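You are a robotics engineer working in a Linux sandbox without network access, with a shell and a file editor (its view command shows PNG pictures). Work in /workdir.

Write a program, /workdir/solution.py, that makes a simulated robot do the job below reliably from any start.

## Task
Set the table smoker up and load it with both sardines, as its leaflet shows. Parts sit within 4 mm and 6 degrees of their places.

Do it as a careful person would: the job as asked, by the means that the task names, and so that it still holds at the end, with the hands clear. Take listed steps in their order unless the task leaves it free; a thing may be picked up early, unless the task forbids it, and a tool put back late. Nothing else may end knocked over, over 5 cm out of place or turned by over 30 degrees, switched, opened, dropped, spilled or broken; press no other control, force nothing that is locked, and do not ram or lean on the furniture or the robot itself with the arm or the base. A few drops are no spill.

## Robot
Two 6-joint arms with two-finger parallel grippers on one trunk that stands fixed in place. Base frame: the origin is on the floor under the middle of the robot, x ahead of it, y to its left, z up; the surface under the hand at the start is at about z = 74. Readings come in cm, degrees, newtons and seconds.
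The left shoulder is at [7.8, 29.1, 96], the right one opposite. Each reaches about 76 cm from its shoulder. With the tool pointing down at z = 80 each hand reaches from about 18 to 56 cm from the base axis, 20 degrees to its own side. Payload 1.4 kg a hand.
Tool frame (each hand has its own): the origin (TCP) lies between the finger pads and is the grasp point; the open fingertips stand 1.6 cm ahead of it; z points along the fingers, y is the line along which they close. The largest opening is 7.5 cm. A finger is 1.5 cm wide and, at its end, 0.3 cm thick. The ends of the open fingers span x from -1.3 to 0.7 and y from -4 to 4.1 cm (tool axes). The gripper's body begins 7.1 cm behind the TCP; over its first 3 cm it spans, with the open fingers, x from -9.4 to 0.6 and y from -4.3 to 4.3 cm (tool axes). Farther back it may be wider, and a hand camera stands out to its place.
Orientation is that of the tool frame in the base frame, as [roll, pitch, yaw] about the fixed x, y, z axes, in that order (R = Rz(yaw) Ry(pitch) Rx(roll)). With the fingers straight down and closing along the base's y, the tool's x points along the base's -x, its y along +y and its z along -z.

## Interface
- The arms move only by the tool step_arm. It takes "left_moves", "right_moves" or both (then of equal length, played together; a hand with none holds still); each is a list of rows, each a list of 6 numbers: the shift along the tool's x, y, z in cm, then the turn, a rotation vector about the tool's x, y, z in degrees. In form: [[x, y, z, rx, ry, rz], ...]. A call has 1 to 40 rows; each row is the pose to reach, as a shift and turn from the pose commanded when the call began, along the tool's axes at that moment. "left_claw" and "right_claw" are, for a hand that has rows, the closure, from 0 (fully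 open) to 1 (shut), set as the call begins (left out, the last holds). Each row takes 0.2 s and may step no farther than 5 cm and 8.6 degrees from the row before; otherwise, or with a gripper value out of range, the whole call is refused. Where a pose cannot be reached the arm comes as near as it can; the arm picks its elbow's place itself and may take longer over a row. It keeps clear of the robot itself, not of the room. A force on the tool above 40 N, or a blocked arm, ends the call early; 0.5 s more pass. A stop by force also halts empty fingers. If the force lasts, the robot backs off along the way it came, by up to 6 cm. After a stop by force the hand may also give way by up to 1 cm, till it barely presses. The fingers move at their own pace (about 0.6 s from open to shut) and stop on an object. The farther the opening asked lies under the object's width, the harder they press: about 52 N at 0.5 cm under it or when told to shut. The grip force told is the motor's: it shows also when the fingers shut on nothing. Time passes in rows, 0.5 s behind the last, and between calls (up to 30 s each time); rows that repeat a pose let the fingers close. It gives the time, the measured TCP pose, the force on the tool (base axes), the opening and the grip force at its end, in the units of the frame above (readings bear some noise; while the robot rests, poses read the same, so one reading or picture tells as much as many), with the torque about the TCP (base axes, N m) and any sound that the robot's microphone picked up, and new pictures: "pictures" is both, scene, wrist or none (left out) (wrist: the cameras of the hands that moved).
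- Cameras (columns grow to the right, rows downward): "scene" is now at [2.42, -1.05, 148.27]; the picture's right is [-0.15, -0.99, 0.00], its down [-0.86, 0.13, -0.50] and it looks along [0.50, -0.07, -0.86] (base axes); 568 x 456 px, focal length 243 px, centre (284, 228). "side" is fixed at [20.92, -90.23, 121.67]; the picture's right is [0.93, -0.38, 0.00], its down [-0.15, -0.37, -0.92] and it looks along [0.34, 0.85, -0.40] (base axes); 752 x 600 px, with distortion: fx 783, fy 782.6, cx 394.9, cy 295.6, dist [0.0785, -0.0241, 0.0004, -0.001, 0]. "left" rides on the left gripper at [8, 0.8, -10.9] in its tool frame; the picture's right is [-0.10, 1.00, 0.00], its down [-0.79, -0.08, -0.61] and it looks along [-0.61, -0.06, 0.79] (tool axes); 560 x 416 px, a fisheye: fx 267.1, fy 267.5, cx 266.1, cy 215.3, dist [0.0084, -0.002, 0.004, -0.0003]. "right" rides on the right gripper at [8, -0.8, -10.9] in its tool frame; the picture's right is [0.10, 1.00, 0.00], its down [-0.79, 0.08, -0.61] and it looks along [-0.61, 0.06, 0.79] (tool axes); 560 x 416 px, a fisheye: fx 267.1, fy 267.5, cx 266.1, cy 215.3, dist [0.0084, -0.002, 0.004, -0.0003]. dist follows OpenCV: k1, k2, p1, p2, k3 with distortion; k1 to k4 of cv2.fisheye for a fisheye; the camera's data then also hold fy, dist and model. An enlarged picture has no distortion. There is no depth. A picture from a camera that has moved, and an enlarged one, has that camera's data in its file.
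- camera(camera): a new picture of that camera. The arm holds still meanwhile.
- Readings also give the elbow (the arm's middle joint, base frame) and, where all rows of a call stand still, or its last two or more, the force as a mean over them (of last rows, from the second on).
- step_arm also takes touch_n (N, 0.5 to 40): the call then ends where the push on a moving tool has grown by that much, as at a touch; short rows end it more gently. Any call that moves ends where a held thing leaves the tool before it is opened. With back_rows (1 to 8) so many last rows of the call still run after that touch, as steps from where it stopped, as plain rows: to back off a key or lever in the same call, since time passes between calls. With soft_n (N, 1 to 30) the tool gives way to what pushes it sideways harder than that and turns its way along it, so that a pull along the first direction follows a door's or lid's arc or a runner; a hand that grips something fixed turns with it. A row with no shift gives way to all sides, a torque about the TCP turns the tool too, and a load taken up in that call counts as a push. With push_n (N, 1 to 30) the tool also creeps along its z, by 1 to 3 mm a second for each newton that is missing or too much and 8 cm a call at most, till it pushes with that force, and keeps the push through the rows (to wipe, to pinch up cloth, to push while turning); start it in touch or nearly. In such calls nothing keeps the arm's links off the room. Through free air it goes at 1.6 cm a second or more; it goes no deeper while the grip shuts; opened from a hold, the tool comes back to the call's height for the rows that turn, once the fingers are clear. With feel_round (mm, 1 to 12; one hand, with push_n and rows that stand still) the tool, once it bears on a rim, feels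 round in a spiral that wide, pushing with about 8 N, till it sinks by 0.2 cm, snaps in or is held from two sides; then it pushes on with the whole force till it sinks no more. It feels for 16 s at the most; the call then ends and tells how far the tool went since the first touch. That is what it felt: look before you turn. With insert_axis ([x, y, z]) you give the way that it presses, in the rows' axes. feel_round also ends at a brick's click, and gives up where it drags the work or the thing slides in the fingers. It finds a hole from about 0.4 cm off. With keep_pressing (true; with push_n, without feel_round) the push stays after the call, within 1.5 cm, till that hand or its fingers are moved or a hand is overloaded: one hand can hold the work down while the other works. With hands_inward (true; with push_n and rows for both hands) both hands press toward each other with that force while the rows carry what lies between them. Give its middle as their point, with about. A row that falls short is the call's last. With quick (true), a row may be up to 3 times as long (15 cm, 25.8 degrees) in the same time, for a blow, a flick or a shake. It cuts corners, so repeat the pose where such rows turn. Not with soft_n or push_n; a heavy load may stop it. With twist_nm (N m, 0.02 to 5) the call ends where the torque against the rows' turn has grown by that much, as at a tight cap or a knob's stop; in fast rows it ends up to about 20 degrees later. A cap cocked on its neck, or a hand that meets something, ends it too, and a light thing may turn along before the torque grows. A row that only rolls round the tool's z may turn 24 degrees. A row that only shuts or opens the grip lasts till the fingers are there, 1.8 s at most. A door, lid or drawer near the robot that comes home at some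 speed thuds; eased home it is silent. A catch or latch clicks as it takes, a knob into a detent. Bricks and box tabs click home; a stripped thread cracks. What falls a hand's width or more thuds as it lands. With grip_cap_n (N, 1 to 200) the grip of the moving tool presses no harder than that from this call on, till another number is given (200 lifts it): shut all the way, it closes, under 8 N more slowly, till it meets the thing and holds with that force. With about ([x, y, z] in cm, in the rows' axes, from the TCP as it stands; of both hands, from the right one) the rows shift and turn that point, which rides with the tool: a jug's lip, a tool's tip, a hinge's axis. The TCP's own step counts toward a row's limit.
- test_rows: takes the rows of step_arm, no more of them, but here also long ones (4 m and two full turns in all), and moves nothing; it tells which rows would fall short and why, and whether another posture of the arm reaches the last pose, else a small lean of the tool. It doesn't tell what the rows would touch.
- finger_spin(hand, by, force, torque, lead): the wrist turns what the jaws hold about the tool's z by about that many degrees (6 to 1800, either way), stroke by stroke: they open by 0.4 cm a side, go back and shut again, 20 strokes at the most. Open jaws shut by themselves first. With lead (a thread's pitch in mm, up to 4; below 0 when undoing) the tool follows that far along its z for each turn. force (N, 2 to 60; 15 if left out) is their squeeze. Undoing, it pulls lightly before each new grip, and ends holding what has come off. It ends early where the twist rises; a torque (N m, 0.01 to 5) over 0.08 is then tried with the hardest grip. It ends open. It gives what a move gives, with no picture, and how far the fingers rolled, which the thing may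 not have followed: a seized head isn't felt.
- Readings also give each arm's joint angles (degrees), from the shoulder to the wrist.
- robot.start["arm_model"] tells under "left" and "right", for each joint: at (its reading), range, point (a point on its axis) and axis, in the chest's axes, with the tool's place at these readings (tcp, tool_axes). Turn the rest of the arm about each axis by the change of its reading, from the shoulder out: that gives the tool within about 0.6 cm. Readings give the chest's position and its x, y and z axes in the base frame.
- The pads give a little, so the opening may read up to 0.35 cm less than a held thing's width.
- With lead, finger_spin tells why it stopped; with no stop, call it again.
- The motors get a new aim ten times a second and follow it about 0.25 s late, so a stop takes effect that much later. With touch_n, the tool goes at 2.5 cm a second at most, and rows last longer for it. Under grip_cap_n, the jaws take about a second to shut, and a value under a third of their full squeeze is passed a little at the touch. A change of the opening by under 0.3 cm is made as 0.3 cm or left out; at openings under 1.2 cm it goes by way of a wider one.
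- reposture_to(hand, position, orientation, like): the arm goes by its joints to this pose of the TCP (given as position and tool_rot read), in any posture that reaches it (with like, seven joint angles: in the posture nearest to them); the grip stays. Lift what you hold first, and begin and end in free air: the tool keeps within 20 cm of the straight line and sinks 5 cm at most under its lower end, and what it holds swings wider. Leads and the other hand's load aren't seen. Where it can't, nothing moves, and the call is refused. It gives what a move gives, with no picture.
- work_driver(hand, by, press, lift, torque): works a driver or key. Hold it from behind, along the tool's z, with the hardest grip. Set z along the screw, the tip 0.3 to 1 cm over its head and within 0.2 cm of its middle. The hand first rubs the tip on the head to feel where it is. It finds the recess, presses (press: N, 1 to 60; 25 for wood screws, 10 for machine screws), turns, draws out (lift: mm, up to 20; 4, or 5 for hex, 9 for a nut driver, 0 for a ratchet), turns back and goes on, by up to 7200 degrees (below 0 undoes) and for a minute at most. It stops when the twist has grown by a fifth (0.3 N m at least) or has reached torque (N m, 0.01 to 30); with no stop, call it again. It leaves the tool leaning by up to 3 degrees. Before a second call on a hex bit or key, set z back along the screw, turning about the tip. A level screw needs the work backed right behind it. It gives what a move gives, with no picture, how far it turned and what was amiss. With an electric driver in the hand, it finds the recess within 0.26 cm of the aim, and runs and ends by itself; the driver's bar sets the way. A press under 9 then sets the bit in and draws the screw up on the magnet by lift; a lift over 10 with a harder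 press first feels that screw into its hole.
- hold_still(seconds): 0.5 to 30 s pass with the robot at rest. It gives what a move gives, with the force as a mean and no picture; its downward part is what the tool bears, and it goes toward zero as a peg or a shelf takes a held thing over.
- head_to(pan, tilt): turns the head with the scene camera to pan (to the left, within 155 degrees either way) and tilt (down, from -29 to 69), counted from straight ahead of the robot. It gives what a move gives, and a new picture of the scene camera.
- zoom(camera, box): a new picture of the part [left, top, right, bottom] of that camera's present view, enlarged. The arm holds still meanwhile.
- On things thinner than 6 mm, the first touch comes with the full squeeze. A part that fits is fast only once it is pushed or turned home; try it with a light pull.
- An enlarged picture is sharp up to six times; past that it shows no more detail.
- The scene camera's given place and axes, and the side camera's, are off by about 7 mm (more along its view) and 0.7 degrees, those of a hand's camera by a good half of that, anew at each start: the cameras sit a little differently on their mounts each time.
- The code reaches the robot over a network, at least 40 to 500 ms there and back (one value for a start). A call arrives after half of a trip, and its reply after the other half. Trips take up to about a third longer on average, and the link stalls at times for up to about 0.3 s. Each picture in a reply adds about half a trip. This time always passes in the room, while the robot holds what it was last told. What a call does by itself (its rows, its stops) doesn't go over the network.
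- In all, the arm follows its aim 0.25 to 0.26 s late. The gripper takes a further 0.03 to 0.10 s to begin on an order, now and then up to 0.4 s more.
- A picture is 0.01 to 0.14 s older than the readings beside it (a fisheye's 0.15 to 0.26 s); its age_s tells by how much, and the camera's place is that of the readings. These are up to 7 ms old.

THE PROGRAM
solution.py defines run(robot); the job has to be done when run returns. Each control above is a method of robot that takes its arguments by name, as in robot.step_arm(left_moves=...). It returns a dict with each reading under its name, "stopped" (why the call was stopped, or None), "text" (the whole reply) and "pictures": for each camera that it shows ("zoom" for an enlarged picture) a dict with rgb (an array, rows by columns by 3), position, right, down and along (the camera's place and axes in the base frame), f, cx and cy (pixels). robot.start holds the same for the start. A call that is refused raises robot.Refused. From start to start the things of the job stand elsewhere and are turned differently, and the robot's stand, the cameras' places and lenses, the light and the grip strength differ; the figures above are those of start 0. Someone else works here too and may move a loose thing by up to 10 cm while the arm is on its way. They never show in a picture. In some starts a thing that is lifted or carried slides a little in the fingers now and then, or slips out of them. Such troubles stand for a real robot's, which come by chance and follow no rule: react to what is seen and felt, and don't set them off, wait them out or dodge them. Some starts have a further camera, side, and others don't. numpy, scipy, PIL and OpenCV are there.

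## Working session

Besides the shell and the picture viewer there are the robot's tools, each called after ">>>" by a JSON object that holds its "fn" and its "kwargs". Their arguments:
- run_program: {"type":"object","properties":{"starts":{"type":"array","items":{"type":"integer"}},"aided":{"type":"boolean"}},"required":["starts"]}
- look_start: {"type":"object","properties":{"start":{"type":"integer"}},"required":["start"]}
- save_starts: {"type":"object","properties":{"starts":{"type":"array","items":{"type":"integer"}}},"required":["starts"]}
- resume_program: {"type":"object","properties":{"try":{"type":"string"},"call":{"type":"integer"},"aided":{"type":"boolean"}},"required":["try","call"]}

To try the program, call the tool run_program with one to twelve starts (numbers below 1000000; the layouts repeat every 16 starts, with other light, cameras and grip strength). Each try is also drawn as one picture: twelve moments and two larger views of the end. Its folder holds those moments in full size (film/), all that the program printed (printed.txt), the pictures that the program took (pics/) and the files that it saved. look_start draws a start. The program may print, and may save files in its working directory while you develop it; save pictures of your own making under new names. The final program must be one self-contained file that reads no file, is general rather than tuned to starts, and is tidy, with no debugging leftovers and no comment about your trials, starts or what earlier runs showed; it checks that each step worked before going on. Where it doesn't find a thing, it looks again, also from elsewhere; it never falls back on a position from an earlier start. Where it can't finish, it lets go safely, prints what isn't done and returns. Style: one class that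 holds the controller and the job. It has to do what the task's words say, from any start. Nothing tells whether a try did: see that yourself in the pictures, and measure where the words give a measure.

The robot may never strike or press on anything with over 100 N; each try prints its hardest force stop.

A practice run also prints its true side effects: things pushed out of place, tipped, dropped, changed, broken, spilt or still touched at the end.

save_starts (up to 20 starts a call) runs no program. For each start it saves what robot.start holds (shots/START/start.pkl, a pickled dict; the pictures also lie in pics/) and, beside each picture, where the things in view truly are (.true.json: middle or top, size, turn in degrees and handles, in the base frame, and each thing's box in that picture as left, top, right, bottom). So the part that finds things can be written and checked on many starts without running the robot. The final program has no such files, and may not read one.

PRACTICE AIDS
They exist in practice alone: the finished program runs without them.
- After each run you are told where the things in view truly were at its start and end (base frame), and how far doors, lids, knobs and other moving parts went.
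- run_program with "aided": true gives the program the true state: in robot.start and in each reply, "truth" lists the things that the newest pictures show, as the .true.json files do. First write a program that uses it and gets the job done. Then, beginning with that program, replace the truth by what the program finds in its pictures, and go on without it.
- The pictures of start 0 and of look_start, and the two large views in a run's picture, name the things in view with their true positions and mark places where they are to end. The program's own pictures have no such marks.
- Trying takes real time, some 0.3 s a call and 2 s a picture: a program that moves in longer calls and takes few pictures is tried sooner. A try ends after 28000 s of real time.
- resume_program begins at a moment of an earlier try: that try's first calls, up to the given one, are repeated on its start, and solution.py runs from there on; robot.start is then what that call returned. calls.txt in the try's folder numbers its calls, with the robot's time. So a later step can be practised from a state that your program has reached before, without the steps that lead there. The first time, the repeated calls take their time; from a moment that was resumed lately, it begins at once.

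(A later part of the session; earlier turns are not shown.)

```bash
cd /workdir; cat src/p3_vision.py src/p4_plan.py
```

```text
# ---------------------------------------------------------------- pictures

DIRECTIONS = 12
Match = namedtuple('Match', 'pose share count information pull')


def camera_pose(picture):
    u, _, v = np.linalg.svd(np.array([picture['right'], picture['down'], picture['along']], float).T)
    return pose(picture['position'], u @ v)


def project(picture, points):
    """Pixels of points given in the camera's frame."""
    if picture.get('model') == 'fisheye':
        r = np.hypot(points[..., 0], points[..., 1]) + 1e-9
        a = np.arctan2(r, points[..., 2])
        scale = a * np.polyval(np.r_[np.array(picture['dist'])[::-1], 1], a * a) / r
    else:
        scale = 1 / np.maximum(points[..., 2], 1e-3)
    focal = np.array([picture['f'], picture.get('fy', picture['f'])])
    return points[..., :2] * scale[..., None] * focal + [picture['cx'] - .5, picture['cy'] - .5]


def in_view(picture, points):
    pixels = project(picture, points)
    inside = ((pixels > 2) & (pixels < np.array(picture['rgb'].shape[1::-1]) - 3)).all(-1)
    return inside & (points[..., 2] > np.maximum(.56 * np.linalg.norm(points, axis=-1), 1))


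def with_edges(picture):
    """The picture with its gradient tensor and, for each direction, the distance to the nearest edge in quarter pixels."""
    light = cv2.GaussianBlur(np.log(picture['rgb'].astype(np.float32) + 30), (0, 0), .9)
    gx, gy = cv2.Scharr(light, -1, 1, 0) / 32, cv2.Scharr(light, -1, 0, 1) / 32
    xx, xy, yy = (gx * gx).mean(2), (gx * gy).mean(2), (gy * gy).mean(2)
    angle, strength = .5 * np.arctan2(2 * xy, xx - yy), np.sqrt(np.hypot(2 * xy, xx - yy))
    noise = max(.008, 3 * float(np.percentile(strength, 35)))
    x, y = np.meshgrid(*(np.arange(n, dtype=np.float32) for n in strength.shape[::-1]))
    ridge = strength > noise
    for side in (-1, 1):
        ridge &= strength >= cv2.remap(strength, x + side * np.cos(angle), y + side * np.sin(angle), cv2.INTER_LINEAR)
    nearest = []
    for k in range(DIRECTIONS):
        on = ridge & (np.cos(2 * (angle - k * np.pi / DIRECTIONS)) > np.cos(2.2 * np.pi / DIRECTIONS))
        on &= cv2.boxFilter(on.astype(np.uint8), -1, (5, 5), normalize=False) >= 4
        nearest.append(np.minimum(4 * cv2.distanceTransform((~on).astype(np.uint8), cv2.DIST_L2, 3), 255))
    return dict(picture, tensor=np.dstack([xx, xy, yy]), noise=noise, nearest=np.array(nearest, np.uint8))


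def seen_edges(picture, members, T, blockers, count):
    """Edge points of members, (shape, pose in a frame that is at T from the camera), which neither they nor
    blockers, (shape, pose from the camera, margin), hide; with their directions and edge numbers."""
    found = []
    blockers = list(blockers) + [(shape, T @ M, -.02) for shape, M in members]
    for index, (shape, M) in enumerate(members):
        points, ways, numbers = outline(shape, inv(T @ M)[:3, 3], .3)
        found.append((apply(M, points), ways @ M[:3, :3].T, numbers + 1000 * index))
    points, ways, numbers = (np.concatenate(column) for column in zip(*found))
    keep = np.flatnonzero(in_view(picture, apply(T, points)))
    for shape, B, margin in blockers:
        keep = keep[~hidden(shape, apply(inv(B) @ T, points[keep]), inv(B)[:3, 3], margin)]
    keep = keep[np.linspace(0, len(keep) - 1, min(count, len(keep))).astype(int)]
    return points[keep], ways[keep], numbers[keep]


def linearised(picture, T, points, ways):
    """Pixels of edge points, the edges' normals there, and how the pixels move with a nudge of T."""
    placed = apply(T, points)
    pixels = project(picture, placed)
    slope = np.stack([project(picture, placed + step) - pixels for step in np.eye(3) * 1e-3], -1) * 1e3
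    along = (slope @ (ways @ T[:3, :3].T)[..., None])[..., 0]
    along /= np.linalg.norm(along, axis=1)[:, None] + 1e-9
    return pixels, np.c_[-along[:, 1], along[:, 0]], np.concatenate([slope, np.cross((placed - T[:3, 3])[:, None], slope)], -1)


def direction_bins(normals):
    return np.round(np.arctan2(normals[:, 1], normals[:, 0]) / np.pi * DIRECTIONS).astype(int) % DIRECTIONS


def search(picture, members, T0, covariance, blockers, tries=1200):
    """The pose near T0 whose edges lie closest to the picture's, by an annealed random search."""
    random = np.random.default_rng(0)
    root = np.linalg.cholesky(covariance + 1e-10 * np.eye(6))
    height, width = picture['rgb'].shape[:2]
    best, pool, blur = np.zeros(6), None, None
    while True:
        T = nudge(T0, root @ best)
        points, ways, _ = seen_edges(picture, members, T, blockers, 200)
        if len(points) < 12:
            return T
        pixels, normals, slope = linearised(picture, T, points, ways)
        slope = slope @ root
        across = np.einsum('ni,nij->nj', normals, slope)
        stiffness = across.T @ across / len(points)
        if pool is None:
            if np.trace(stiffness) < .7:
                return T
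            blur = float(np.clip(np.sqrt(np.trace(stiffness)) / 3, 1.5, 9))
            pool = np.vstack([best, 1.3 * random.standard_normal((2 * tries, 6))])
        else:
            steps = random.standard_normal((tries, 6)) @ np.linalg.cholesky(np.linalg.inv(2 * np.eye(6) + stiffness / blur ** 2)).T
            pool = np.vstack([pool, pool[(random.random(tries) ** 2 * len(pool)).astype(int)] + steps * random.uniform(.3, 1.2, (tries, 1))])
        x, y = (np.clip(pixels[:, i] + (pool - best) @ slope[:, i].T + .5, 0, size - 1).astype(int) for i, size in enumerate((width, height)))
        gain = 1 / (1 + (np.arange(256) / 4 / blur) ** 2)
        score = gain[picture['nearest'].ravel()[(direction_bins(normals) * height + y) * width + x]].mean(1)
        pool = pool[np.argsort(.004 * (pool ** 2).sum(1) - score)[:60]]
        best = pool[0]
        if blur < 1.1:
            return nudge(T0, root @ best)
        blur *= .72


def edge_offsets(picture, pixels, normals, reach):
    """How far along its normal each point is from an edge of the picture (99 for none), and that edge's weight."""
    steps = np.arange(-reach - .5, reach + .6, .5)
    places = (pixels[:, None] + steps[:, None] * normals[:, None]).astype(np.float32)
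    xx, xy, yy = np.moveaxis(cv2.remap(picture['tensor'], places[..., 0], places[..., 1], cv2.INTER_LINEAR), -1, 0)
    nx, ny = normals[:, :1], normals[:, 1:]
    across = xx * nx * nx + 2 * xy * nx * ny + yy * ny * ny
    profile = cv2.GaussianBlur(np.sqrt(np.maximum(across - 4 * (xx + yy - across), 0)).astype(np.float32), (5, 1), .9)
    before, here, after = profile[:, :-2], profile[:, 1:-1], profile[:, 2:]
    peak = (here >= before) & (here > after) & (here > .8 * picture['noise'])
    offset = steps[1:-1] + .25 * (before - after) / np.minimum(before - 2 * here + after, -1e-9)
    weight = here / (here + 2 * picture['noise'])
    chosen = np.arange(len(pixels)), np.where(peak, weight / (1 + (2 * offset / reach) ** 2), 0).argmax(1)
    return np.where(peak[chosen], offset[chosen], 99.), weight[chosen] * peak[chosen]


def match(picture, members, T0, covariance, blockers=()):
    """Fits members, expected at T0 from the camera, to the picture's edges. Gives the pose, the share of their edge points
    that met an edge, and the picture's evidence on the nudge from T0 as an information matrix and vector."""
    T = search(picture, members, T0, covariance, blockers)
    prior = np.linalg.inv(covariance + 1e-10 * np.eye(6))
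    for turn_number, reach in enumerate((3, 3, 2.5, 2.5, 2, 2)):
        if turn_number % 3 == 0:
            points, ways, numbers = seen_edges(picture, members, T, blockers, 600)
        if len(points) < 12:
            return Match(T0, 0., 0, np.zeros((6, 6)), np.zeros(6))
        pixels, normals, slope = linearised(picture, T, points, ways)
        across = np.einsum('ni,nij->nj', normals, slope)
        offset, weight = edge_offsets(picture, pixels, normals, reach)
        variance = .3 ** 2 + (.03 * np.linalg.norm(across[:, :3], axis=1)) ** 2
        _, edge, size = np.unique(numbers, return_inverse=True, return_counts=True)
        weighted = across.T * weight / variance / (1 + offset ** 2 / (4 * variance)) ** 2 / (2 + size[edge] / 4)
        information, pull = weighted @ across, weighted @ (offset + across @ between(T0, T))
        T = nudge(T0, np.linalg.solve(information + prior, pull))
    return Match(T, float(np.mean(np.abs(offset) < 1.5)), len(points), information, pull)


def tempered(found, floor):
    """A match's evidence, made no surer than the covariance floor allows."""
    softening = np.linalg.inv(np.eye(6) + found.information @ floor)
    return softening @ found.information, softening @ found.pull


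def evidence(information, pull, covariance):
    """The log likelihood of a match's evidence if the pose was expected with this covariance."""
    growth = np.eye(6) + information @ covariance
    return (pull @ covariance @ np.linalg.solve(growth, pull) - np.linalg.slogdet(growth)[1]) / 2


def from_above(picture, camera, region):
    """The picture as its camera would take it looking straight down, cut to a region (x0, x1, y0, y1) of the table."""
    x0, x1, y0, y1 = region
    above, scale = pose(camera[:3, 3], np.diag([1., -1, -1])), 9
    view = dict(f=scale * (camera[2, 3] - TABLE), cx=scale * (camera[0, 3] - x0), cy=scale * (y1 - camera[1, 3]))
    x, y = np.meshgrid(np.arange(x0, x1, 1 / scale) + .5 / scale, np.arange(y1, y0, -1 / scale) - .5 / scale)
    pixels = project(picture, apply(inv(camera), np.dstack([x, y, np.full_like(x, TABLE)]))).astype(np.float32)
    rgb = cv2.remap(picture['rgb'], pixels[..., 0], pixels[..., 1], cv2.INTER_LINEAR, borderMode=cv2.BORDER_REFLECT)
    return with_edges(dict(view, rgb=rgb)), above


def candidates(view, above, region, what, level, count):
    """The likeliest places for a part lying flat at that level, in a view from above."""
    step = .4 if what in ROUND or what == 'sardine' else .8
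    xs, ys = np.arange(region[0], region[1], step), np.arange(region[2], region[3], step)
    yaws = [0] if what in ROUND else range(0, 360 if what == 'sardine' else 180, 5)
    gain = (1 / (1 + (np.arange(256) / 4 / (5 * step)) ** 2)).astype(np.float32)
    gains = gain[np.pad(view['nearest'], ((0, 0), (1, 1), (1, 1)), constant_values=255)]
    scores = np.zeros((len(yaws), len(ys), len(xs)), np.float32)
    for score, yaw in zip(scores, yaws):
        T = inv(above) @ flat(xs.mean(), ys.mean(), level, yaw)
        points, ways, _ = seen_edges(view, [(SHAPES[what], EYE)], T, (), 100)
        pixels, normals, slope = linearised(view, T, points, ways)
        for (u, v), k, scale in zip(pixels + 1.5, direction_bins(normals), slope[:, 0, 0]):
            rows = np.clip(v - scale * (ys - ys.mean()), 0, gains.shape[1] - 1).astype(int)
            columns = np.clip(u + scale * (xs - xs.mean()), 0, gains.shape[2] - 1).astype(int)
            score += gains[k][rows][:, columns]
    places = []
    for _ in range(count):
        k, j, i = np.unravel_index(scores.argmax(), scores.shape)
        places.append(flat(xs[i], ys[j], level, yaws[k]))
        alike = np.abs((np.array(yaws) - yaws[k] + 180) % 360 - 180) < 100
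        scores[np.ix_(alike | (what != 'sardine'), np.abs(ys - ys[j]) < 2.5, np.abs(xs - xs[i]) < 2.5)] = 0
    return places


# ---------------------------------------------------------------- grasps

# Where each part belongs: on what, how high above that one's foot, and at what height it enters its seat.
Seat = namedtuple('Seat', 'support height entry')
SEATS = {'burner': Seat('stand', .42, 1.25), 'pan': Seat('stand', 6.2, 7.4), 'cup': Seat('pan', .2, .75),
         'plate': Seat('pan', .2, 7.8), 'rack': Seat('pan', 4.05, 7.8), 'sardine': Seat('pan', 4.45, 4.45),
         'lid': Seat('pan', 7.0, 7.8)}
STEPS = ('burner', 'pan', 'cup', 'plate', 'rack', 'sardine 1', 'sardine 2', 'lid')
SARDINE_OFFSET = 2.75
ROUND = ('burner', 'cup')
CLEARANCE = {'burner': .2, 'pan': .2, 'cup': .2, 'plate': .3, 'rack': .3, 'sardine': .25, 'lid': .3}
STATIONS = {'plate': (5.5, 4.3, 3.2, 1), 'rack': (1.5,)}
FOOT = {what: np.array(mirrored([(x, y, 0)])) for what, x, y in (
    ('burner', 1.5, 1.5), ('cup', 1.5, 1.5), ('pan', 9.2, 5.8), ('plate', 7.65, 5.3), ('rack', 8.7, 5.3), ('sardine', 3.5, .5), ('lid', 8.7, 5.3))}

# Holds: where on the part, how high the fingertips, the camera's sides, the width held, the opening to come with,
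# how far the fingers reach over it, and a cost.
ALL_SIDES = tuple(range(0, 360, 15))
HOLDS = {
    'stand': [((0, 0), .55, ALL_SIDES, 6.2, 7.5, .7, 0)],
    'burner': [((0, 0), 1.15, ALL_SIDES, 5, 6.2, 1.35, 0)],
    'cup': [((0, 0), .8, ALL_SIDES, 4.5, 5.4, 1.2, 0)],
    'lid': [((0, 0), 1.7, ALL_SIDES, 2.8, 4.4, 2, 0)],
    'pan': [((x, y), 5.4, (0, 180), .2, 2, 2.4, .08 * x * x) for x in (-4, -2, 0, 2, 4) for y in (-5.7, 5.7)],
    'plate': [((x, 0), 2.6, (0, 180), .36, 1.8, .8, .5 * x * x) for x in (-1, 0, 1)] + [((0, 0), 2.6, (90, 270), 4, 5, .8, .6)],
    'rack': [((x, 0), 1, (0, 180), .3, 1.8, 2, .4 * x * x) for x in (-1, 0, 1)] + [((0, 0), 1.2, (90, 270), 4.9, 5.9, 1.8, .6)],
    'sardine': [((x, 0), .15, (0, 180), 2.8, 3.3, 1.4, .3 * (x + 1.2) ** 2) for x in (-2.2, -1.2, -.2)],
}
# Grasps of one family differ only by a turn that leaves the part looking the same.
Grasp = namedtuple('Grasp', 'pose centre width opening cost family')


def make_grasps(what):
    grasps, families = [], {}
    for (x, y), tips, sides, width, opening, depth, cost in HOLDS[what]:
        for side, lean in itertools.product(sides, range(-10, 51, 5)):
            axes = tool((0, 0, 0), side, lean)[:3, :3]
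            lowest = min((axes @ [edge, 0, 1.6])[2] for edge in (.7, -.5))
            place = np.array([x, y, 0]) - axes @ [.1, 0, 1.6 - depth / 2]
            same = (x, y, side) if what == 'sardine' else () if what in ROUND else min((x, y, side), (-x, -y, (side + 180) % 360))
            grasps.append(Grasp(pose((*place[:2], tips - lowest), axes), (x, y, tips + depth / 2), width, opening,
                                cost + ((lean - 10) / 30) ** 2, families.setdefault((same, lean), len(families))))
    return sorted(grasps, key=lambda grasp: grasp.family)


def hull(opening):
    """Points on the fingers, the gripper's body and its camera, in the tool frame."""
    finger = ((1.6, .7, -.5, .2), (.8, .75, -1.3, .33), (-.1, .8, -2.2, .47), (-1, .9, -3, .6), (-1.8, .95, -3.8, .9),
              (-2.5, 1, -4.5, 1.2), (-3.5, 1.05, -6, 1.6), (-4.2, 1.1, -9.2, 1.9), (-5.3, 1.1, -9.3, 2.35))
    points = [(x, side * (opening / 2 + y), z) for z, front, back, thick in finger for side in (-1, 1)
              for x in np.linspace(back, front, 2 + int((front - back) / 2)) for y in (0, thick)]
    points += itertools.product(np.linspace(-9.4, .8, 5), np.linspace(-4.3, 4.3, 5), (-6.3, -8))
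    points += itertools.product(range(0, 8), (-1, 1), (-11.3,))
    points += [(8.7 + x, y, z - 11.8) for x, z in ((-1.4, 0), (1.4, 0), (0, 1.4), (0, -1.4)) for y in (-1.8, 1.8)]
    return np.array(points, float)


GRASPS = {what: make_grasps(what) for what in HOLDS}
GRASP_POSES = {what: np.array([grasp.pose for grasp in grasps]) for what, grasps in GRASPS.items()}
GRASP_COSTS = {what: np.array([grasp.cost for grasp in grasps]) for what, grasps in GRASPS.items()}
GRASP_HULLS = {what: np.array([apply(grasp.pose, hull(grasp.opening)) for grasp in grasps]) for what, grasps in GRASPS.items()}
FAMILIES = {what: grasps[-1].family + 1 for what, grasps in GRASPS.items()}
BERTH = .03 + .05 * np.maximum(np.linalg.norm(hull(0) - [0, 0, 1.6], axis=1) - 1, 0)


def by_family(what, costs):
    return costs.reshape(costs.shape[:-1] + (FAMILIES[what], -1))


def others(layout, *names):
    return [(kind(name), T) for name, T in layout.items() if name not in names]


def crowding(what, T, things):
    """A cost for each grasp of a part at T among things; infinite where the hand doesn't fit."""
    points = apply(T, GRASP_HULLS[what])
    free = np.minimum(room(points, things + [(what, T)]), points[..., 2] - TABLE)
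    spare = ((free - BERTH) / (2 * BERTH))[:, BERTH > .3].min(1)
    return np.where((free >= BERTH).all(1), .4 * np.clip(1 - spare, 0, 1) ** 2 + GRASP_COSTS[what] / 2, np.inf)


def access(what, T, things, rise):
    """A cost for each hand and grasp of a part at T, from where it has to go up by rise."""
    poses = T @ GRASP_POSES[what]
    reach = [np.maximum(strain(hand, poses), strain(hand, flat(z=rise) @ poses)) for hand in HANDS]
    return np.array(reach) + crowding(what, T, things)


def survey(what, places, crowded):
    """Like access for many places at once, by place, hand and family, with one crowding for all."""
    usable = np.isfinite(crowded)
    costs = np.full((len(places), 2, len(crowded)), np.inf)
    for h, hand in enumerate(HANDS):
        near = np.linalg.norm(places[:, :2, 3] - SHOULDER[hand][:2], axis=1) < 72
        costs[np.ix_(near, [h], usable)] = (strain(hand, places[near, None] @ GRASP_POSES[what][usable]) + crowded[usable])[:, None]
    return by_family(what, costs).min(-1)


# ---------------------------------------------------------------- plans

Transfer = namedtuple('Transfer', 'cost hand grasp goal')
DETOUR = 3.0


def seat_pose(name, layout, flip=0):
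    """Where a part belongs, its support being where the layout has it."""
    seat = SEATS[kind(name)]
    offset = {'sardine 1': SARDINE_OFFSET, 'sardine 2': -SARDINE_OFFSET}.get(name, 0)
    return layout[seat.support] @ flat(yaw=flip) @ flat(0, offset, seat.height)


def rise(name):
    seat = SEATS[kind(name)]
    return max(seat.entry - seat.height + 1, 4.5 * (kind(name) == 'sardine'))


def transfer(name, layout, goal, lift):
    """The best hand and grasp to take a part to goal, and that goal turned as the grasp will bring it."""
    what, things = kind(name), others(layout, name)
    pick, place = by_family(what, access(what, layout[name], things, 3)), by_family(what, access(what, goal, things, lift))
    costs = pick.min(-1) + place.min(-1)
    h, family = np.unravel_index(costs.argmin(), costs.shape)
    taken, given = (GRASPS[what][family * pick.shape[-1] + side[h, family].argmin()] for side in (pick, place))
    return Transfer(costs.min(), HANDS[h], taken, goal @ given.pose @ inv(taken.pose))


def clear_at(what, places, things, ground, margin):
    """At which places a part would stand on the known table with that much room around it."""
    x, y = HALF_SIZE[what]
    ring = [(a, b) for a in np.linspace(-x, x, 9) for b in np.linspace(-y, y, 7)]
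    points = apply(places, np.array([(a, b, .5) for a, b in ring]))
    on_table = (points[..., :2] @ ground[:, :2].T + ground[:, 2]).max((1, 2)) < 0
    result = on_table.copy()
    for other, T in things:
        local = np.abs(apply(inv(T), points.reshape(-1, 3))[:, :2]).reshape(len(places), -1, 2)
        result &= np.linalg.norm(np.maximum(local - HALF_SIZE[other], 0), axis=-1).min(1) > margin
    return result


def stopover(name, layout, goal, ground):
    """A transfer to a free place on the table from where the part can better be taken to goal."""
    what, things = kind(name), others(layout, name)
    places = np.array([flat(x, y, TABLE, yaw) for x in np.arange(24, 64, 2.) for y in np.arange(-40, 41, 2.)
                       for yaw in ([0] if what in ROUND else range(0, 360 if what == 'sardine' else 180, 20))])
    places = places[clear_at(what, places, things, ground, 1.2)]
    there = survey(what, places, crowding(what, flat(z=TABLE), []))
    first = (there + by_family(what, access(what, layout[name], things, 3)).min(-1)).min((1, 2))
    second = (there + by_family(what, access(what, goal, things, rise(name))).min(-1)).min((1, 2))
    plans = [Transfer(np.inf, None, None, None)]
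    for index in np.argsort(first + second)[:40:4]:
        plan = transfer(name, layout, places[index], 3)
        plans.append(plan._replace(cost=plan.cost + transfer(name, {**layout, name: plan.goal}, goal, rise(name)).cost))
    return min(plans, key=lambda plan: plan.cost)


def with_stand_at(T, layout, done):
    motion = T @ inv(layout['stand'])
    return {name: motion @ place if name == 'stand' or name in done else place for name, place in layout.items()}


def outlook(layout, done, stands, flips):
    """What each step still to do would cost, by pose of the stand and step."""
    layout, columns = dict(layout), {}
    motions = stands @ inv(layout['stand'])
    built = ['stand'] + list(done)
    for name in (name for name in STEPS if name not in done):
        what, goals = kind(name), [seat_pose(name, layout, flip) for flip in (flips if kind(name) == 'sardine' else [0])]
        pick = by_family(what, access(what, layout[name], others(layout, name, *built[:len(built) * (len(stands) > 1)]), 3)).min(-1)
        crowded = crowding(what, goals[0], [(kind(part), layout[part]) for part in built])
        place = np.array([survey(what, flat(z=rise(name) / 2) @ motions @ goal, crowded) for goal in goals])
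        columns[name] = np.minimum((place + pick).min((2, 3)), place.min((2, 3)) + DETOUR + pick.min())
        layout[name] = goals[0]
        built.append(name)
    costs = np.stack([np.broadcast_to(column, (len(flips), len(stands))) for column in columns.values()], -1)
    best = np.minimum(costs, 20).sum(-1).argmin(0)
    return costs[best, np.arange(len(stands))], np.array(flips)[best]


def burden(costs):
    """The next step's cost in full, and later ones' up to what it costs to slide the stand once more."""
    return np.minimum(costs[..., 0], 50) + np.minimum(costs[..., 1:], DETOUR + 1).sum(-1)


def slide_route(layout, done, ground, flips):
    """Poses along which to slide the stand to where the arms reach it better, or none if it is as well where it is."""
    start = layout['stand']
    toll = DETOUR if 'pan' in done else 1.0
    present = burden(outlook(layout, done, start[None], flips)[0])[0]
    if present < toll + .4 * (len(STEPS) - len(done)):
        return []
    cells = list(itertools.product(range(-11, 4), range(-13, 14), range(-8, 9)))
    places = np.array([flat(start[0, 3] + 1.75 * i, start[1, 3] + 1.75 * j, TABLE, heading(start) + 15 * k) for i, j, k in cells])
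    things = others(layout, 'stand', *done)
    near = np.min([np.linalg.norm(places[:, :2, 3] - SHOULDER[hand][:2], axis=1) for hand in HANDS], axis=0) < 65
    free = {cell: place for cell, place, ok in zip(cells, places, near & clear_at('stand', places, things, ground, .9)) if ok}
    routes, queue = {}, [(0., (0, 0, 0), [])]
    while queue:
        length, cell, route = heapq.heappop(queue)
        if cell not in routes:
            routes[cell] = length, route
            for step in itertools.product((-1, 0, 1), repeat=3):
                after = tuple(np.add(cell, step))
                if after in free and after not in routes:
                    heapq.heappush(queue, (length + np.linalg.norm(step), after, route + [after]))
    ends = [cell for cell in routes if any(cell) and sum(cell) % 2 == 0]
    if not ends:
        return []
    effort = toll + .1 * np.array([routes[cell][0] for cell in ends])
    rough = effort + burden(outlook(layout, done, np.array([free[cell] for cell in ends]), flips)[0])
    exact = {ends[index]: effort[index] + burden(outlook(with_stand_at(free[ends[index]], layout, done), done,
                                                         free[ends[index]][None], flips)[0])[0]
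             for index in np.argsort(rough)[:12:2] if rough[index] < present}
    best = min(exact, key=exact.get, default=None)
    return [free[cell] for cell in routes[best][1]] if best and exact[best] < present else []


def stroke(layout, done, route):
    """The part to hold the stand by, the hand, the grasp, and as much of the route as that grasp can follow."""
    name = 'pan' if 'pan' in done else 'stand'
    costs = []
    for T in [layout['stand']] + route:
        moved = with_stand_at(T, layout, done)
        costs.append(access(name, moved[name], others(moved, name), 0 if costs else 3))
    worst = np.maximum.accumulate(costs)
    count = max([n for n in range(1, len(route) + 1) if np.isfinite(worst[n].min())], default=0)
    h, index = np.unravel_index((worst[count] + np.mean(costs[:count + 1], axis=0)).argmin(), worst[count].shape)
    return name, HANDS[h], GRASPS[name][index], route[:count]


def known_table(layout):
    """Half-planes (a x + b y + c < 0) around where the parts stand, and a little farther behind the stand."""
    corners = [apply(T, np.c_[mirrored([(*HALF_SIZE[kind(name)], 0)])]) for name, T in layout.items()]
    behind = layout['stand'][:3, 3] + [[12.5, -7, 0], [12.5, 7, 0]]
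    planes = ConvexHull(np.vstack(corners + [behind])[:, :2]).equations
    return planes - [0, 0, 1]
```

```bash
cd /workdir; sed -n 1,260p src/p5_job.py
```

```text
# ---------------------------------------------------------------- the job

PARTS = ('stand', 'pan', 'lid', 'plate', 'burner', 'tray', 'sardine 1', 'sardine 2', 'rack', 'cup')
LEAST_SHARE = {'stand': .55, 'pan': .55, 'lid': .8, 'plate': .8, 'burner': .72, 'tray': .75, 'sardine': .68, 'rack': .6, 'cup': .65}
SQUEEZE = {'sardine': 4, 'cup': 14, 'burner': 30}
HALVES = [(19, 74, -8, 46), (19, 74, -48, 8)]
SIXTHS = [(x, x + 38, y, y + 44) for x in (15, 38) for y in (-56, -22, 12)]
PARKED = {'left': tool((28, 38, 97)), 'right': tool((28, -38, 97))}
SAG, FRICTION = np.array([0, .3, -1, .4, 0, 0]), np.array([.42, 1.3, 1, 1, .8, .65])
STICTION = np.array([.08, .2, .28, .2, .1, .1])
JOINT_RANGE = np.array([[-140, -20, 19, -87.5, -87.5, -117.5], [140, 110, 170, 87.5, 87.5, 117.5]])
FINGERTIPS = np.array([(.1, 0, 1.2), (-2, 0, 1.2), (.1, 1.5, 1.2), (.1, -1.5, 1.2), (.1, 0, -.5)])


class SmokerJob:
    """Keeps a Kalman filter over the poses of cameras, hands and parts, steers the soft arms by it, and does the job.
    A RuntimeError ends an attempt at a step; the step is then planned anew from what the cameras show."""

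    def __init__(self, robot):
        self.robot = robot
        self.parent, self.local, self.given = {}, {}, {}
        frames = ('scene', 'left', 'right', 'left camera', 'right camera') + PARTS
        self.slot = {name: slice(6 * index, 6 * index + 6) for index, name in enumerate(frames)}
        self.covariance = np.zeros((6 * len(frames),) * 2)
        self.opening, self.command, self.lag, self.lag_covariance = {}, {}, {}, {}
        self.unsure, self.done, self.flips = set(), [], [0, 180]
        self.scene = self.ground = None
        self.note(robot.start)
        self.put('scene', None, EYE, spread((.7, .7, 1.2), .8))
        for hand in HANDS:
            self.put(hand, None, EYE, spread(.6, 3))
            self.put(hand + ' camera', hand, EYE, spread(.35, .4))
            self.given[hand + ' camera'] = inv(self.given[hand]) @ camera_pose(robot.start['pictures'][hand])
            self.command[hand] = self.given[hand]
            self.lag[hand] = np.c_[SAG, FRICTION]
            self.lag_covariance[hand] = np.array([np.diag([.6, .25 * friction]) ** 2 for friction in FRICTION])

    # ------------------------------------------------------------ where things are

    def put(self, name, parent, T, covariance):
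        """Starts a frame afresh at T in its parent (None: the room)."""
        self.parent[name], self.local[name] = parent, T
        self.covariance[self.slot[name]] = self.covariance[:, self.slot[name]] = 0
        self.doubt(name, covariance)

    def doubt(self, name, covariance):
        self.covariance[self.slot[name], self.slot[name]] += covariance

    def base(self, name):
        return self.world(self.parent[name]) @ self.given.get(name, EYE)

    def world(self, name):
        return EYE if name is None else self.base(name) @ self.local[name]

    def layout(self):
        return {name: self.world(name) for name in PARTS if name in self.local}

    def holder(self, name):
        while name is not None and name not in HANDS:
            name = self.parent[name]
        return name

    def relative(self, viewer, name):
        """A frame's pose as seen from another, and how nudges of all frames act on it."""
        T, effect = self.world(name), np.zeros((6, len(self.covariance)))
        for sign, link in ((1, name), (-1, viewer)):
            while link is not None:
                effect[:, self.slot[link]] += sign * lever(T[:3, 3] - self.world(link)[:3, 3]) @ both(self.base(link))
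                link = self.parent[link]
        return inv(self.world(viewer)) @ T, both(self.world(viewer)).T @ effect

    def uncertainty(self, viewer, name):
        effect = self.relative(viewer, name)[1]
        return effect @ self.covariance @ effect.T

    def learn(self, viewer, name, information, pull):
        """Takes in evidence on the nudge of a frame's pose as seen from another."""
        effect = self.relative(viewer, name)[1]
        gain = self.covariance @ effect.T @ np.linalg.inv(np.eye(6) + information @ effect @ self.covariance @ effect.T)
        for frame in self.local:
            self.local[frame] = nudge(self.local[frame], gain[self.slot[frame]] @ pull)
        self.covariance -= gain @ information @ effect @ self.covariance
        self.covariance = (self.covariance + self.covariance.T) / 2

    def lay_flat(self, name, level):
        """Takes in that a part lies flat at this level in its parent."""
        T = self.local[name]
        information = np.diag([0, 0, 1 / .02, 1 / .002, 1 / .002, 0]) ** 2
        self.learn(self.parent[name], name, information, information @ between(T, flat(*T[:2, 3], level, heading(T))))

    def leeway(self, name):
        """How a part may have moved unnoticed, as a covariance in its parent."""
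        if self.parent[name] in HANDS:
            arm = lever(self.local[name][:3, 3])
            return arm @ spread((.3, .1, .3), (1.5, 4, 1.5)) @ arm.T
        if name in self.unsure:
            return spread((.3, .3, .3), (3, 3, 2 * (kind(name) not in ROUND)))
        return spread((.4, .4, 0), (0, 0, 3 * (kind(name) not in ROUND)))

    # ------------------------------------------------------------ looking

    def note(self, reply):
        for hand in HANDS:
            if hand + '_position' in reply:
                T = pose(reply[hand + '_position'], Rotation.from_euler('xyz', reply[hand + '_tool_rot'], degrees=True).as_matrix())
                if hand in self.local:
                    step = between(self.given[hand], T)
                    way, angle = np.linalg.norm(step[:3]), np.degrees(np.linalg.norm(step[3:]))
                    moved = min(1., 5 * way)
                    self.doubt(hand, spread(.05 * moved + .012 * way + .004 * angle, .15 * moved + .025 * way + .015 * angle))
                self.given[hand], self.opening[hand] = T, reply[hand + '_opening']
        return reply

    def observe(self, camera, picture, focus):
        """Fits all that a picture shows. Gives the share of edges found for each part in view; those in focus are
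        also searched for where they may have been moved to."""
        picture = with_edges(picture)

        def fit(name, members, extra=0):
            eye = inv(self.world(camera))
            blockers = [(gripper_shape(self.opening[hand]), eye @ self.world(hand), .15 if camera.startswith(hand) else .5) for hand in HANDS]
            blockers += [(SHAPES[kind(other)], eye @ T, -.02) for other, T in self.layout().items() if other not in members]
            shapes = [(SHAPES[kind(member)], inv(self.world(name)) @ self.world(member)) for member in members]
            return match(picture, shapes, eye @ self.world(name), self.uncertainty(camera, name) + extra, blockers)

        eye = inv(self.world(camera))
        shown = [name for name, T in self.layout().items() if in_view(picture, apply(eye @ T, SKELETON[kind(name)])).mean() > .15]
        shown.sort(key=lambda name: np.linalg.norm((eye @ self.world(name))[:3, 3]) + 50 * (name in focus) + 50 * (name in self.unsure))
        steady = [name for name in shown if not self.holder(name) and name not in self.unsure]
        if steady and camera != 'scene':
            found = fit(steady[0], steady)
            if found.share > .45:
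                self.learn(camera, steady[0], *tempered(found, spread(.12, .5)))
        floor = spread((.03, .03, .4), .25) if camera == 'scene' else spread(.02, .12)
        shares = {}
        for name in shown:
            to_camera, scale = inv(self.world(camera)) @ self.base(name), float(name in focus)
            found = fit(name, [name], scale * turned(self.leeway(name), to_camera))
            if scale and found.count > 20 and found.share < LEAST_SHARE[kind(name)]:
                wider = fit(name, [name], 16 * turned(self.leeway(name), to_camera))
                if wider.share > found.share + .15:
                    found, scale = wider, 16
            if found.count > 20:
                shares[name] = found.share
                if found.share > .7 * LEAST_SHARE[kind(name)]:
                    information, pull = tempered(found, floor)
                    expected, extra = self.uncertainty(camera, name), max(scale, 1) * self.leeway(name)
                    if evidence(information, pull, expected + turned(extra, to_camera)) > evidence(information, pull, expected) + 4:
                        self.doubt(name, extra)
                    self.learn(camera, name, information, pull)
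        hand = camera.split()[0]
        if hand in HANDS and hand not in self.parent.values():
            self.sight_fingers(hand, picture)
        return shares

    def sight_fingers(self, hand, picture):
        camera = hand + ' camera'
        found = match(picture, [(fingers_shape(self.opening[hand]), EYE)], self.relative(camera, hand)[0], self.uncertainty(camera, hand))
        if found.share > .5:
            self.learn(camera, hand, *tempered(found, spread(.05, .5)))

    def look(self, hand, *focus):
        return self.observe(hand + ' camera', self.robot.camera(camera=hand)['pictures'][hand], focus)

    def enlarge(self, points):
        """A picture of these points of the room from the scene camera."""
        pixels = project(self.scene, apply(inv(self.world('scene')), points))
        size = np.array(self.scene['rgb'].shape[1::-1])
        low, high = np.clip(pixels.min(0), 0, size - 30), np.clip(pixels.max(0) + 1, 30, size)
        return self.robot.zoom(camera='scene', box=[int(edge) for edge in np.r_[low, high]])['pictures']['zoom']

    def inspect(self, *focus):
        """Looks at these parts closely with the scene camera."""
        points = np.vstack([apply(self.world(name), SKELETON[kind(name)]) for name in focus])
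        return self.observe('scene', self.enlarge(np.vstack([points + shift for shift in mirrored([(3, 3, 0)])])), focus)

    def find(self, names):
        """Searches the table for these parts with the scene camera."""
        for hand in HANDS:
            self.park(hand)
        for name in names:
            self.local.pop(name, None)
        for regions, pan, tilt_down in ((HALVES, 0, 56), (SIXTHS, 6, 52)):
            if all(name in self.local for name in names):
                return
            if self.scene is None or regions is SIXTHS:
                self.scene = self.note(self.robot.head_to(pan=pan, tilt=tilt_down))['pictures']['scene']
                self.given['scene'] = camera_pose(self.scene)
                self.doubt('scene', spread(.2, .3))
            camera, views = self.world('scene'), []
            for region in regions:
                picture = with_edges(self.enlarge([(x, y, TABLE) for x in region[:2] for y in region[2:]]))
                views.append((picture, from_above(picture, camera, region), region))
            for name in names:
                if name not in self.local:
                    self.choose(name, camera, views)
        missing = [name for name in names if name not in self.local and name != 'tray']
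        if missing:
            raise RuntimeError('not found: ' + ', '.join(missing))

    def choose(self, name, camera, views):
        """Takes the best place for a part that these views offer, if a closer look bears it out."""
        what, found = kind(name), []
        loose = turned(spread(.5, (.5, .5, 3 * (what not in ROUND))), inv(camera))
        for picture, (view, above), region in views:
            for T in candidates(view, above, region, what, TABLE, 6):
                fitted = match(picture, [(SHAPES[what], EYE)], inv(camera) @ T, loose)
                found.append((fitted.share, self.world('scene') @ fitted.pose))
        for share, T in sorted(found, key=lambda entry: -entry[0]):
            covered = {other for other, place in self.layout().items()
                       if (np.abs(apply(inv(place), T[:3, 3])[:2]) < HALF_SIZE[kind(other)] + .5).all()}
            on_tray = what == 'sardine' and covered == {'tray'}
            if share > LEAST_SHARE[what] - .1 and (on_tray or not covered):
                self.put(name, None, flat(*T[:2, 3], TABLE + .4 * on_tray, heading(T)),
                         spread((.7, .7, .03), (1 + 3 * (what == 'sardine'), 1, 3 * (what not in ROUND)) * np.array([.1, .1, 1])))
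                self.unsure.discard(name)
                if self.inspect(name).get(name, 0) > LEAST_SHARE[what]:
                    return
                del self.local[name]

    # ------------------------------------------------------------ moving

    def drive(self, hand, route, free=True, **options):
        """Leads the joints along a route of readings. Each joint's aim is set beyond its goal by its sag and its
        friction, and both are learnt from where moves in free air end."""
        start, aim = joints(hand, self.given[hand])[:6], joints(hand, self.command[hand])[:6]
        lag, aims, way, last = self.lag[hand], [], np.zeros(6), start.copy()
        for q in route:
            moving = np.abs(q - last) > .03
            way[moving], last[moving] = np.sign(q - last)[moving], q[moving]
            aim = np.where(way != 0, q + lag[:, 0] + way * lag[:, 1], aim)
            aims.append(aim)
        self.send(hand, aims, **options)
        end = joints(hand, self.given[hand])[:6]
        far = np.abs(end - start)[1:4].sum()
        for j, covariance in enumerate(self.lag_covariance[hand]):
            covariance += np.diag([.03 + (.012 if j in (1, 2, 3) else .004) * far, .003 * far]) ** 2
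            if way[j] and free:
                seen = np.array([1, way[j]])
                gain = covariance @ seen / (seen @ covariance @ seen + STICTION[j] ** 2)
                lag[j] += gain * (aim[j] - end[j] - seen @ lag[j])
                covariance -= np.outer(gain, seen @ covariance)
        lag[:, 1] = np.clip(lag[:, 1], .5 * FRICTION, 1.7 * FRICTION)

    def send(self, hand, aims, **options):
        """Commands these joint angles one after another, in rows short enough."""
        poses = [self.command[hand]]
        for aim in aims:
            start, step = poses[-1], between(poses[-1], forward(hand, np.clip(aim, *JOINT_RANGE)))
            count = int(max(np.linalg.norm(step[:3]) / 4.5, np.degrees(np.linalg.norm(step[3:])) / 8)) + 1
            poses += [nudge(start, step * (index + 1) / count) for index in range(count)]
        poses = poses[1:] + poses[-1:]
        for first in range(0, len(poses), 40):
            steps = [between(EYE, inv(self.command[hand]) @ T) for T in poses[first:first + 40]]
            rows = [[float(value) for value in np.r_[step[:3], np.degrees(step[3:])]] for step in steps]
            reply = self.note(self.robot.step_arm(**{hand + '_moves': rows}, **options))
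            self.command[hand] = poses[first:first + 40][-1]
            if reply['stopped']:
```

```bash
cd /workdir; sed -n 261,500p src/p5_job.py
```

```text
                self.command[hand] = self.given[hand]
                self.lag_covariance[hand][:, 0, 0] += 1
                raise RuntimeError(f"the {hand} hand was stopped: {reply['stopped']}")

    def grip(self, hand, opening, squeeze=200):
        rows = [[0.] * 6] * (10 if squeeze < 200 else 4)
        self.note(self.robot.step_arm(**{hand + '_moves': rows, hand + '_claw': float(np.clip(1 - opening / 7.5, 0, 1))}, grip_cap_n=squeeze))

    def move(self, hand, *goals, pace=2.0, **options):
        """Takes the true tool through these poses, easing in and out of each."""
        route, start = [], self.world(hand)
        for goal in goals:
            route += [within_reach(hand, T @ inv(self.local[hand])) for T in eased(start, goal, pace)]
            start = goal
        self.drive(hand, route, **options)

    def trim(self, hand, points, shifts, weights, **options):
        """Shifts points that ride with the tool by small steps, turning only the joints that are worth the stiction."""
        q = joints(hand, self.given[hand])[:6]
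        places = [apply(forward(hand, q + step) @ self.local[hand], points) for step in np.vstack([np.zeros(6), .01 * np.eye(6)])]
        slope = np.stack([((place - places[0]) * weights).ravel() / .01 for place in places[1:]], 1)
        slope, wanted = np.vstack([slope, .02 * np.eye(6)]), np.r_[(shifts * weights).ravel(), np.zeros(6)]
        plans = []
        for used in map(np.array, itertools.product((False, True), repeat=6)):
            if used.any():
                step = np.zeros(6)
                step[used] = np.linalg.lstsq(slope[:, used], wanted, rcond=None)[0]
                plans.append((((slope @ step - wanted) ** 2).sum() + .5 * ((slope * STICTION)[:, used] ** 2).sum(), step))
        step = min(plans, key=lambda plan: plan[0])[1]
        shares = np.linspace(0, 1, 4 + int(np.abs(shifts).max() / .5))[1:]
        self.drive(hand, [q + step * share for share in shares], **options)

    def travel(self, hand, goal, **options):
        """Goes up, across just high enough to clear everything, and down to goal."""
        start, load = self.world(hand), [name for name in self.layout() if self.holder(name) == hand]
        points = np.vstack([hull(self.opening[hand])] + [apply(inv(start) @ self.world(name), SKELETON[kind(name)]) for name in load])
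        across = np.array(eased(flat(z=-start[2, 3]) @ start, flat(z=-goal[2, 3]) @ goal, 2))
        swept, things = apply(across, points), others(self.layout(), *load)
        beyond = (swept[..., :2] @ self.ground[:, :2].T + self.ground[:, 2])[..., self.ground[:, 0] > -.5].max(-1) > 2
        berth = 2.2 + 2 * np.sqrt(self.uncertainty(None, hand)[2, 2])
        height = max(min(start[2, 3], goal[2, 3]), TABLE + berth - (swept[..., 2] - 9 * beyond).min())
        while room(swept + [0, 0, height], things).min() < berth:
            height += .5
        self.move(hand, *(flat(z=max(0, height - T[2, 3])) @ T for T in (start, goal)), goal, pace=2.0 if load else 3.0, **options)

    def park(self, hand):
        """Takes a hand out of the way. The last bit goes by reposture_to, after which its command is known for sure."""
        if self.command[hand] is not PARKED[hand]:
            if self.ground is not None:
                self.travel(hand, PARKED[hand])
            orientation = Rotation.from_matrix(PARKED[hand][:3, :3]).as_euler('xyz', degrees=True)
            self.note(self.robot.reposture_to(hand=hand, position=PARKED[hand][:3, 3].tolist(), orientation=orientation.tolist()))
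            self.command[hand] = PARKED[hand]

    def miss(self, frame, points, goal):
        """How far points of a frame are from where they would be with the frame at goal."""
        return apply(goal, points) - apply(self.world(frame), points)

    def steer(self, hand, frame, points, goal, watch, sideways, upright, tries, **options):
        """Brings points of the hand or its load to goal(), calling watch() after each move. Tells if they got near enough."""
        for remaining in range(tries, -1, -1):
            shifts = self.miss(frame, points, goal())
            if np.linalg.norm(shifts[:, :2], axis=1).max() < sideways and np.abs(shifts[:, 2]).max() < upright:
                return True
            if remaining:
                riding = apply(inv(self.world(hand)) @ self.world(frame), points)
                self.trim(hand, riding, shifts, np.array([1, 1, sideways / upright]), **options)
                watch()
        return False

    # ------------------------------------------------------------ handling

    def pick(self, name, hand, grasp):
        """Shuts the hand on a part, watching all the way down that the part stays where it was."""
        what, planned = kind(name), self.world(name)

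        def above(height):
            return flat(z=height) @ self.world(name) @ grasp.pose

        def watch():
            if self.look(hand, name).get(name, 1) < .7 * LEAST_SHARE[what]:
                self.lost = name
                raise RuntimeError(f'the {name} is not where it was')
            if np.linalg.norm(self.miss(name, SKELETON[what], planned), axis=1).max() > 3:
                raise RuntimeError(f'the {name} has been moved')

        self.park(HANDS[hand == 'left'])
        wide = min(grasp.opening + 1, 7.5)
        opening = wide if room(apply(above(0), hull(wide)), others(self.layout(), name)).min() > .1 else grasp.opening
        top = grasp.centre[2] - (grasp.pose @ [.1, 0, 1.6, 1])[2]
        self.travel(hand, above(6))
        self.grip(hand, opening)
        watch()
        self.move(hand, above(2 * top + .9), pace=1.2)
        watch()
        self.steer(hand, hand, FINGERTIPS, lambda: above(2 * top + .7), watch, .2, .4, 3)
        self.steer(hand, hand, FINGERTIPS, lambda: above(.1), watch, .22, .2, 3, free=False)
        self.grip(hand, 0, SQUEEZE.get(what, 200))
        if not grasp.width - .6 < self.opening[hand] < grasp.width + .4:
            raise RuntimeError(f'the fingers shut to {self.opening[hand]} cm on the {name}')

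    def take_hold(self, name, hand, grasp):
        """Lets a part ride with the hand, squared up between the pads."""
        step = between(EYE, inv(grasp.pose) @ self.relative(name, hand)[0])
        square = grasp.width < 1
        T = inv(grasp.pose @ nudge(EYE, step * [1, 0, 1, not square, 1, not square]))
        arm = lever(T[:3, 3])
        self.put(name, hand, T, arm @ spread((.15, .08, .15), (1.5, 2, 1.5)) @ arm.T)
        self.lag_covariance[hand][1:5, 0, 0] += 1 if name == 'pan' else .2

    def let_go(self, name, hand, opening, support):
        """Opens the hand and draws it up clear of the part, which stays on its support."""
        self.grip(hand, opening)
        self.put(name, support, self.relative(support, name)[0], self.uncertainty(support, name) + spread(.1, 1))
        self.unsure.add(name)
        self.lag_covariance[hand][1:5, 0, 0] += 1 if name == 'pan' else .2
        self.move(hand, flat(z=2.5) @ self.world(hand), flat(z=5.5) @ self.world(hand), pace=1.2)

    def watch_load(self, name, hand, *focus, scene=False):
        if self.look(hand, name, *focus).get(name, 1) < .6 * LEAST_SHARE[kind(name)]:
            self.lost = name
            raise RuntimeError(f'the {name} is not in the hand')
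        if scene:
            self.inspect(name, *focus)

    def carry(self, name, plan, support):
        """Takes a part up and sets it down at the plan's goal: in its seat on the support, or else on the table."""
        what, hand = kind(name), plan.hand
        place = inv(self.world(support)) @ plan.goal
        depth = SEATS[what].entry - SEATS[what].height if support else 0
        clearance = min(CLEARANCE[what], .3) if support else .5
        foot = FOOT[what]

        def above(height):
            goal = flat(z=height) @ self.world(support) @ place
            return goal @ flat(yaw=heading(inv(goal) @ self.world(name)) * (what in ROUND and height < depth + 1))

        def watch():
            self.watch_load(name, hand, *([support] if support else []), scene=bool(support))

        def heights():
            return -self.miss(name, foot, above(0))[:, 2]

        self.pick(name, hand, plan.grasp)
        self.take_hold(name, hand, plan.grasp)
        self.move(hand, flat(z=3) @ self.world(hand), pace=1)
        self.watch_load(name, hand)
        self.travel(hand, above(depth + 3) @ inv(self.local[name]))
        watch()
        self.move(hand, above(depth + 1.1) @ inv(self.local[name]), pace=1)
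        watch()
        for _ in range(4):
            self.steer(hand, name, foot, lambda: above(depth + .5), watch, .5 * clearance, .3, 6)
            stations = [depth - .6] + [height for height in STATIONS.get(what, ()) if support] + [-.1]
            for height in sorted({max(station, -.1) for station in stations}, reverse=True):
                self.steer(hand, name, foot, lambda: above(height), watch, clearance, .25, 2, free=False)
                if heights().max() > max(height, 0) + .3:
                    break
            else:
                return self.let_go(name, hand, plan.grasp.opening, support)
        raise RuntimeError(f'the {name} does not go into its seat')

    def slide(self, route):
        """Slides the stand over the table along a route of poses."""
        while route:
            name, hand, grasp, part = stroke(self.layout(), self.done, route)
            if not part:
                return
            route = route[len(part):]
            self.pick(name, hand, grasp)
            self.put('stand', hand, self.relative(hand, 'stand')[0], spread(.2, 1.5))
            for goal in part:
                for _ in range(4):
                    step = between(self.world('stand'), goal) * [1, 1, 0, 0, 0, 1]
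                    if np.linalg.norm(step[:2]) < .6 and abs(step[5]) < .07:
                        break
                    there = nudge(self.world('stand'), step) @ inv(self.local['stand']) @ inv(self.local[hand])
                    q, aim = joints(hand, self.given[hand])[:6], joints(hand, self.command[hand])[:6]
                    turns = within_reach(hand, there) - q
                    self.send(hand, [np.clip(aim + turns * share, q + turns - 9, q + turns + 9) for share in (.2, .5, .8, 1)])
                self.look(hand, 'stand')
            self.send(hand, [joints(hand, self.given[hand])[:6] + self.lag[hand][:, 0]])
            self.let_go('stand', hand, grasp.opening, None)
            self.lay_flat('stand', TABLE)
            self.unsure.discard('stand')
            self.look(hand, 'stand')

    # ------------------------------------------------------------ the steps

    def offset(self, name):
        """How far a part is from its seat: sideways, in height, in tilt and in heading."""
        goals = [seat_pose(name, self.layout(), flip) for flip in (self.flips if kind(name) == 'sardine' else (0, 180))]
        T = min((inv(goal) @ self.world(name) for goal in goals), key=lambda T: abs(heading(T)))
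        return np.linalg.norm(T[:2, 3]), abs(T[2, 3]), tilt(T), abs(heading(T)) * (kind(name) not in ROUND)

    def seated(self, name):
        return (np.array(self.offset(name)) < (.34, .3, 4 + 10 * (kind(name) == 'sardine'), 4.5)).all()

    def step(self, name):
        """One attempt at a step."""
        layout, support = self.layout(), SEATS[kind(name)].support
        if name != 'burner' or transfer(name, layout, seat_pose(name, layout), rise(name)).cost > 2:
            self.slide(slide_route(layout, self.done, self.ground, self.flips))
        layout = self.layout()
        if name == 'sardine 1':
            self.flips = list(outlook(layout, self.done, layout['stand'][None], [0, 180])[1])
        goal = seat_pose(name, layout, self.flips[0] * (kind(name) == 'sardine'))
        plan = transfer(name, layout, goal, rise(name))
        if plan.cost > DETOUR + 1:
            first = stopover(name, layout, goal, self.ground)
            if first.cost + 1.5 < plan.cost:
                self.carry(name, first, None)
                self.lay_flat(name, TABLE)
                self.look(first.hand, name)
                self.unsure.discard(name)
                plan = transfer(name, self.layout(), goal, rise(name))
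        if plan.cost == np.inf:
            raise RuntimeError(f'no hand reaches the {name} and its seat')
        self.carry(name, plan, support)
        self.look(plan.hand, name)
        self.inspect(name, support)
        if not self.seated(name):
            raise RuntimeError(f'the {name} does not sit right')
        self.lay_flat(name, SEATS[kind(name)].height)
        self.unsure.discard(name)
        self.done.append(name)

    def run(self):
        self.find(PARTS)
        self.ground = known_table(self.layout())
        for name in STEPS:
            self.step(name)
        for hand in HANDS:
            self.park(hand)


def run(robot):
    SmokerJob(robot).run()
```

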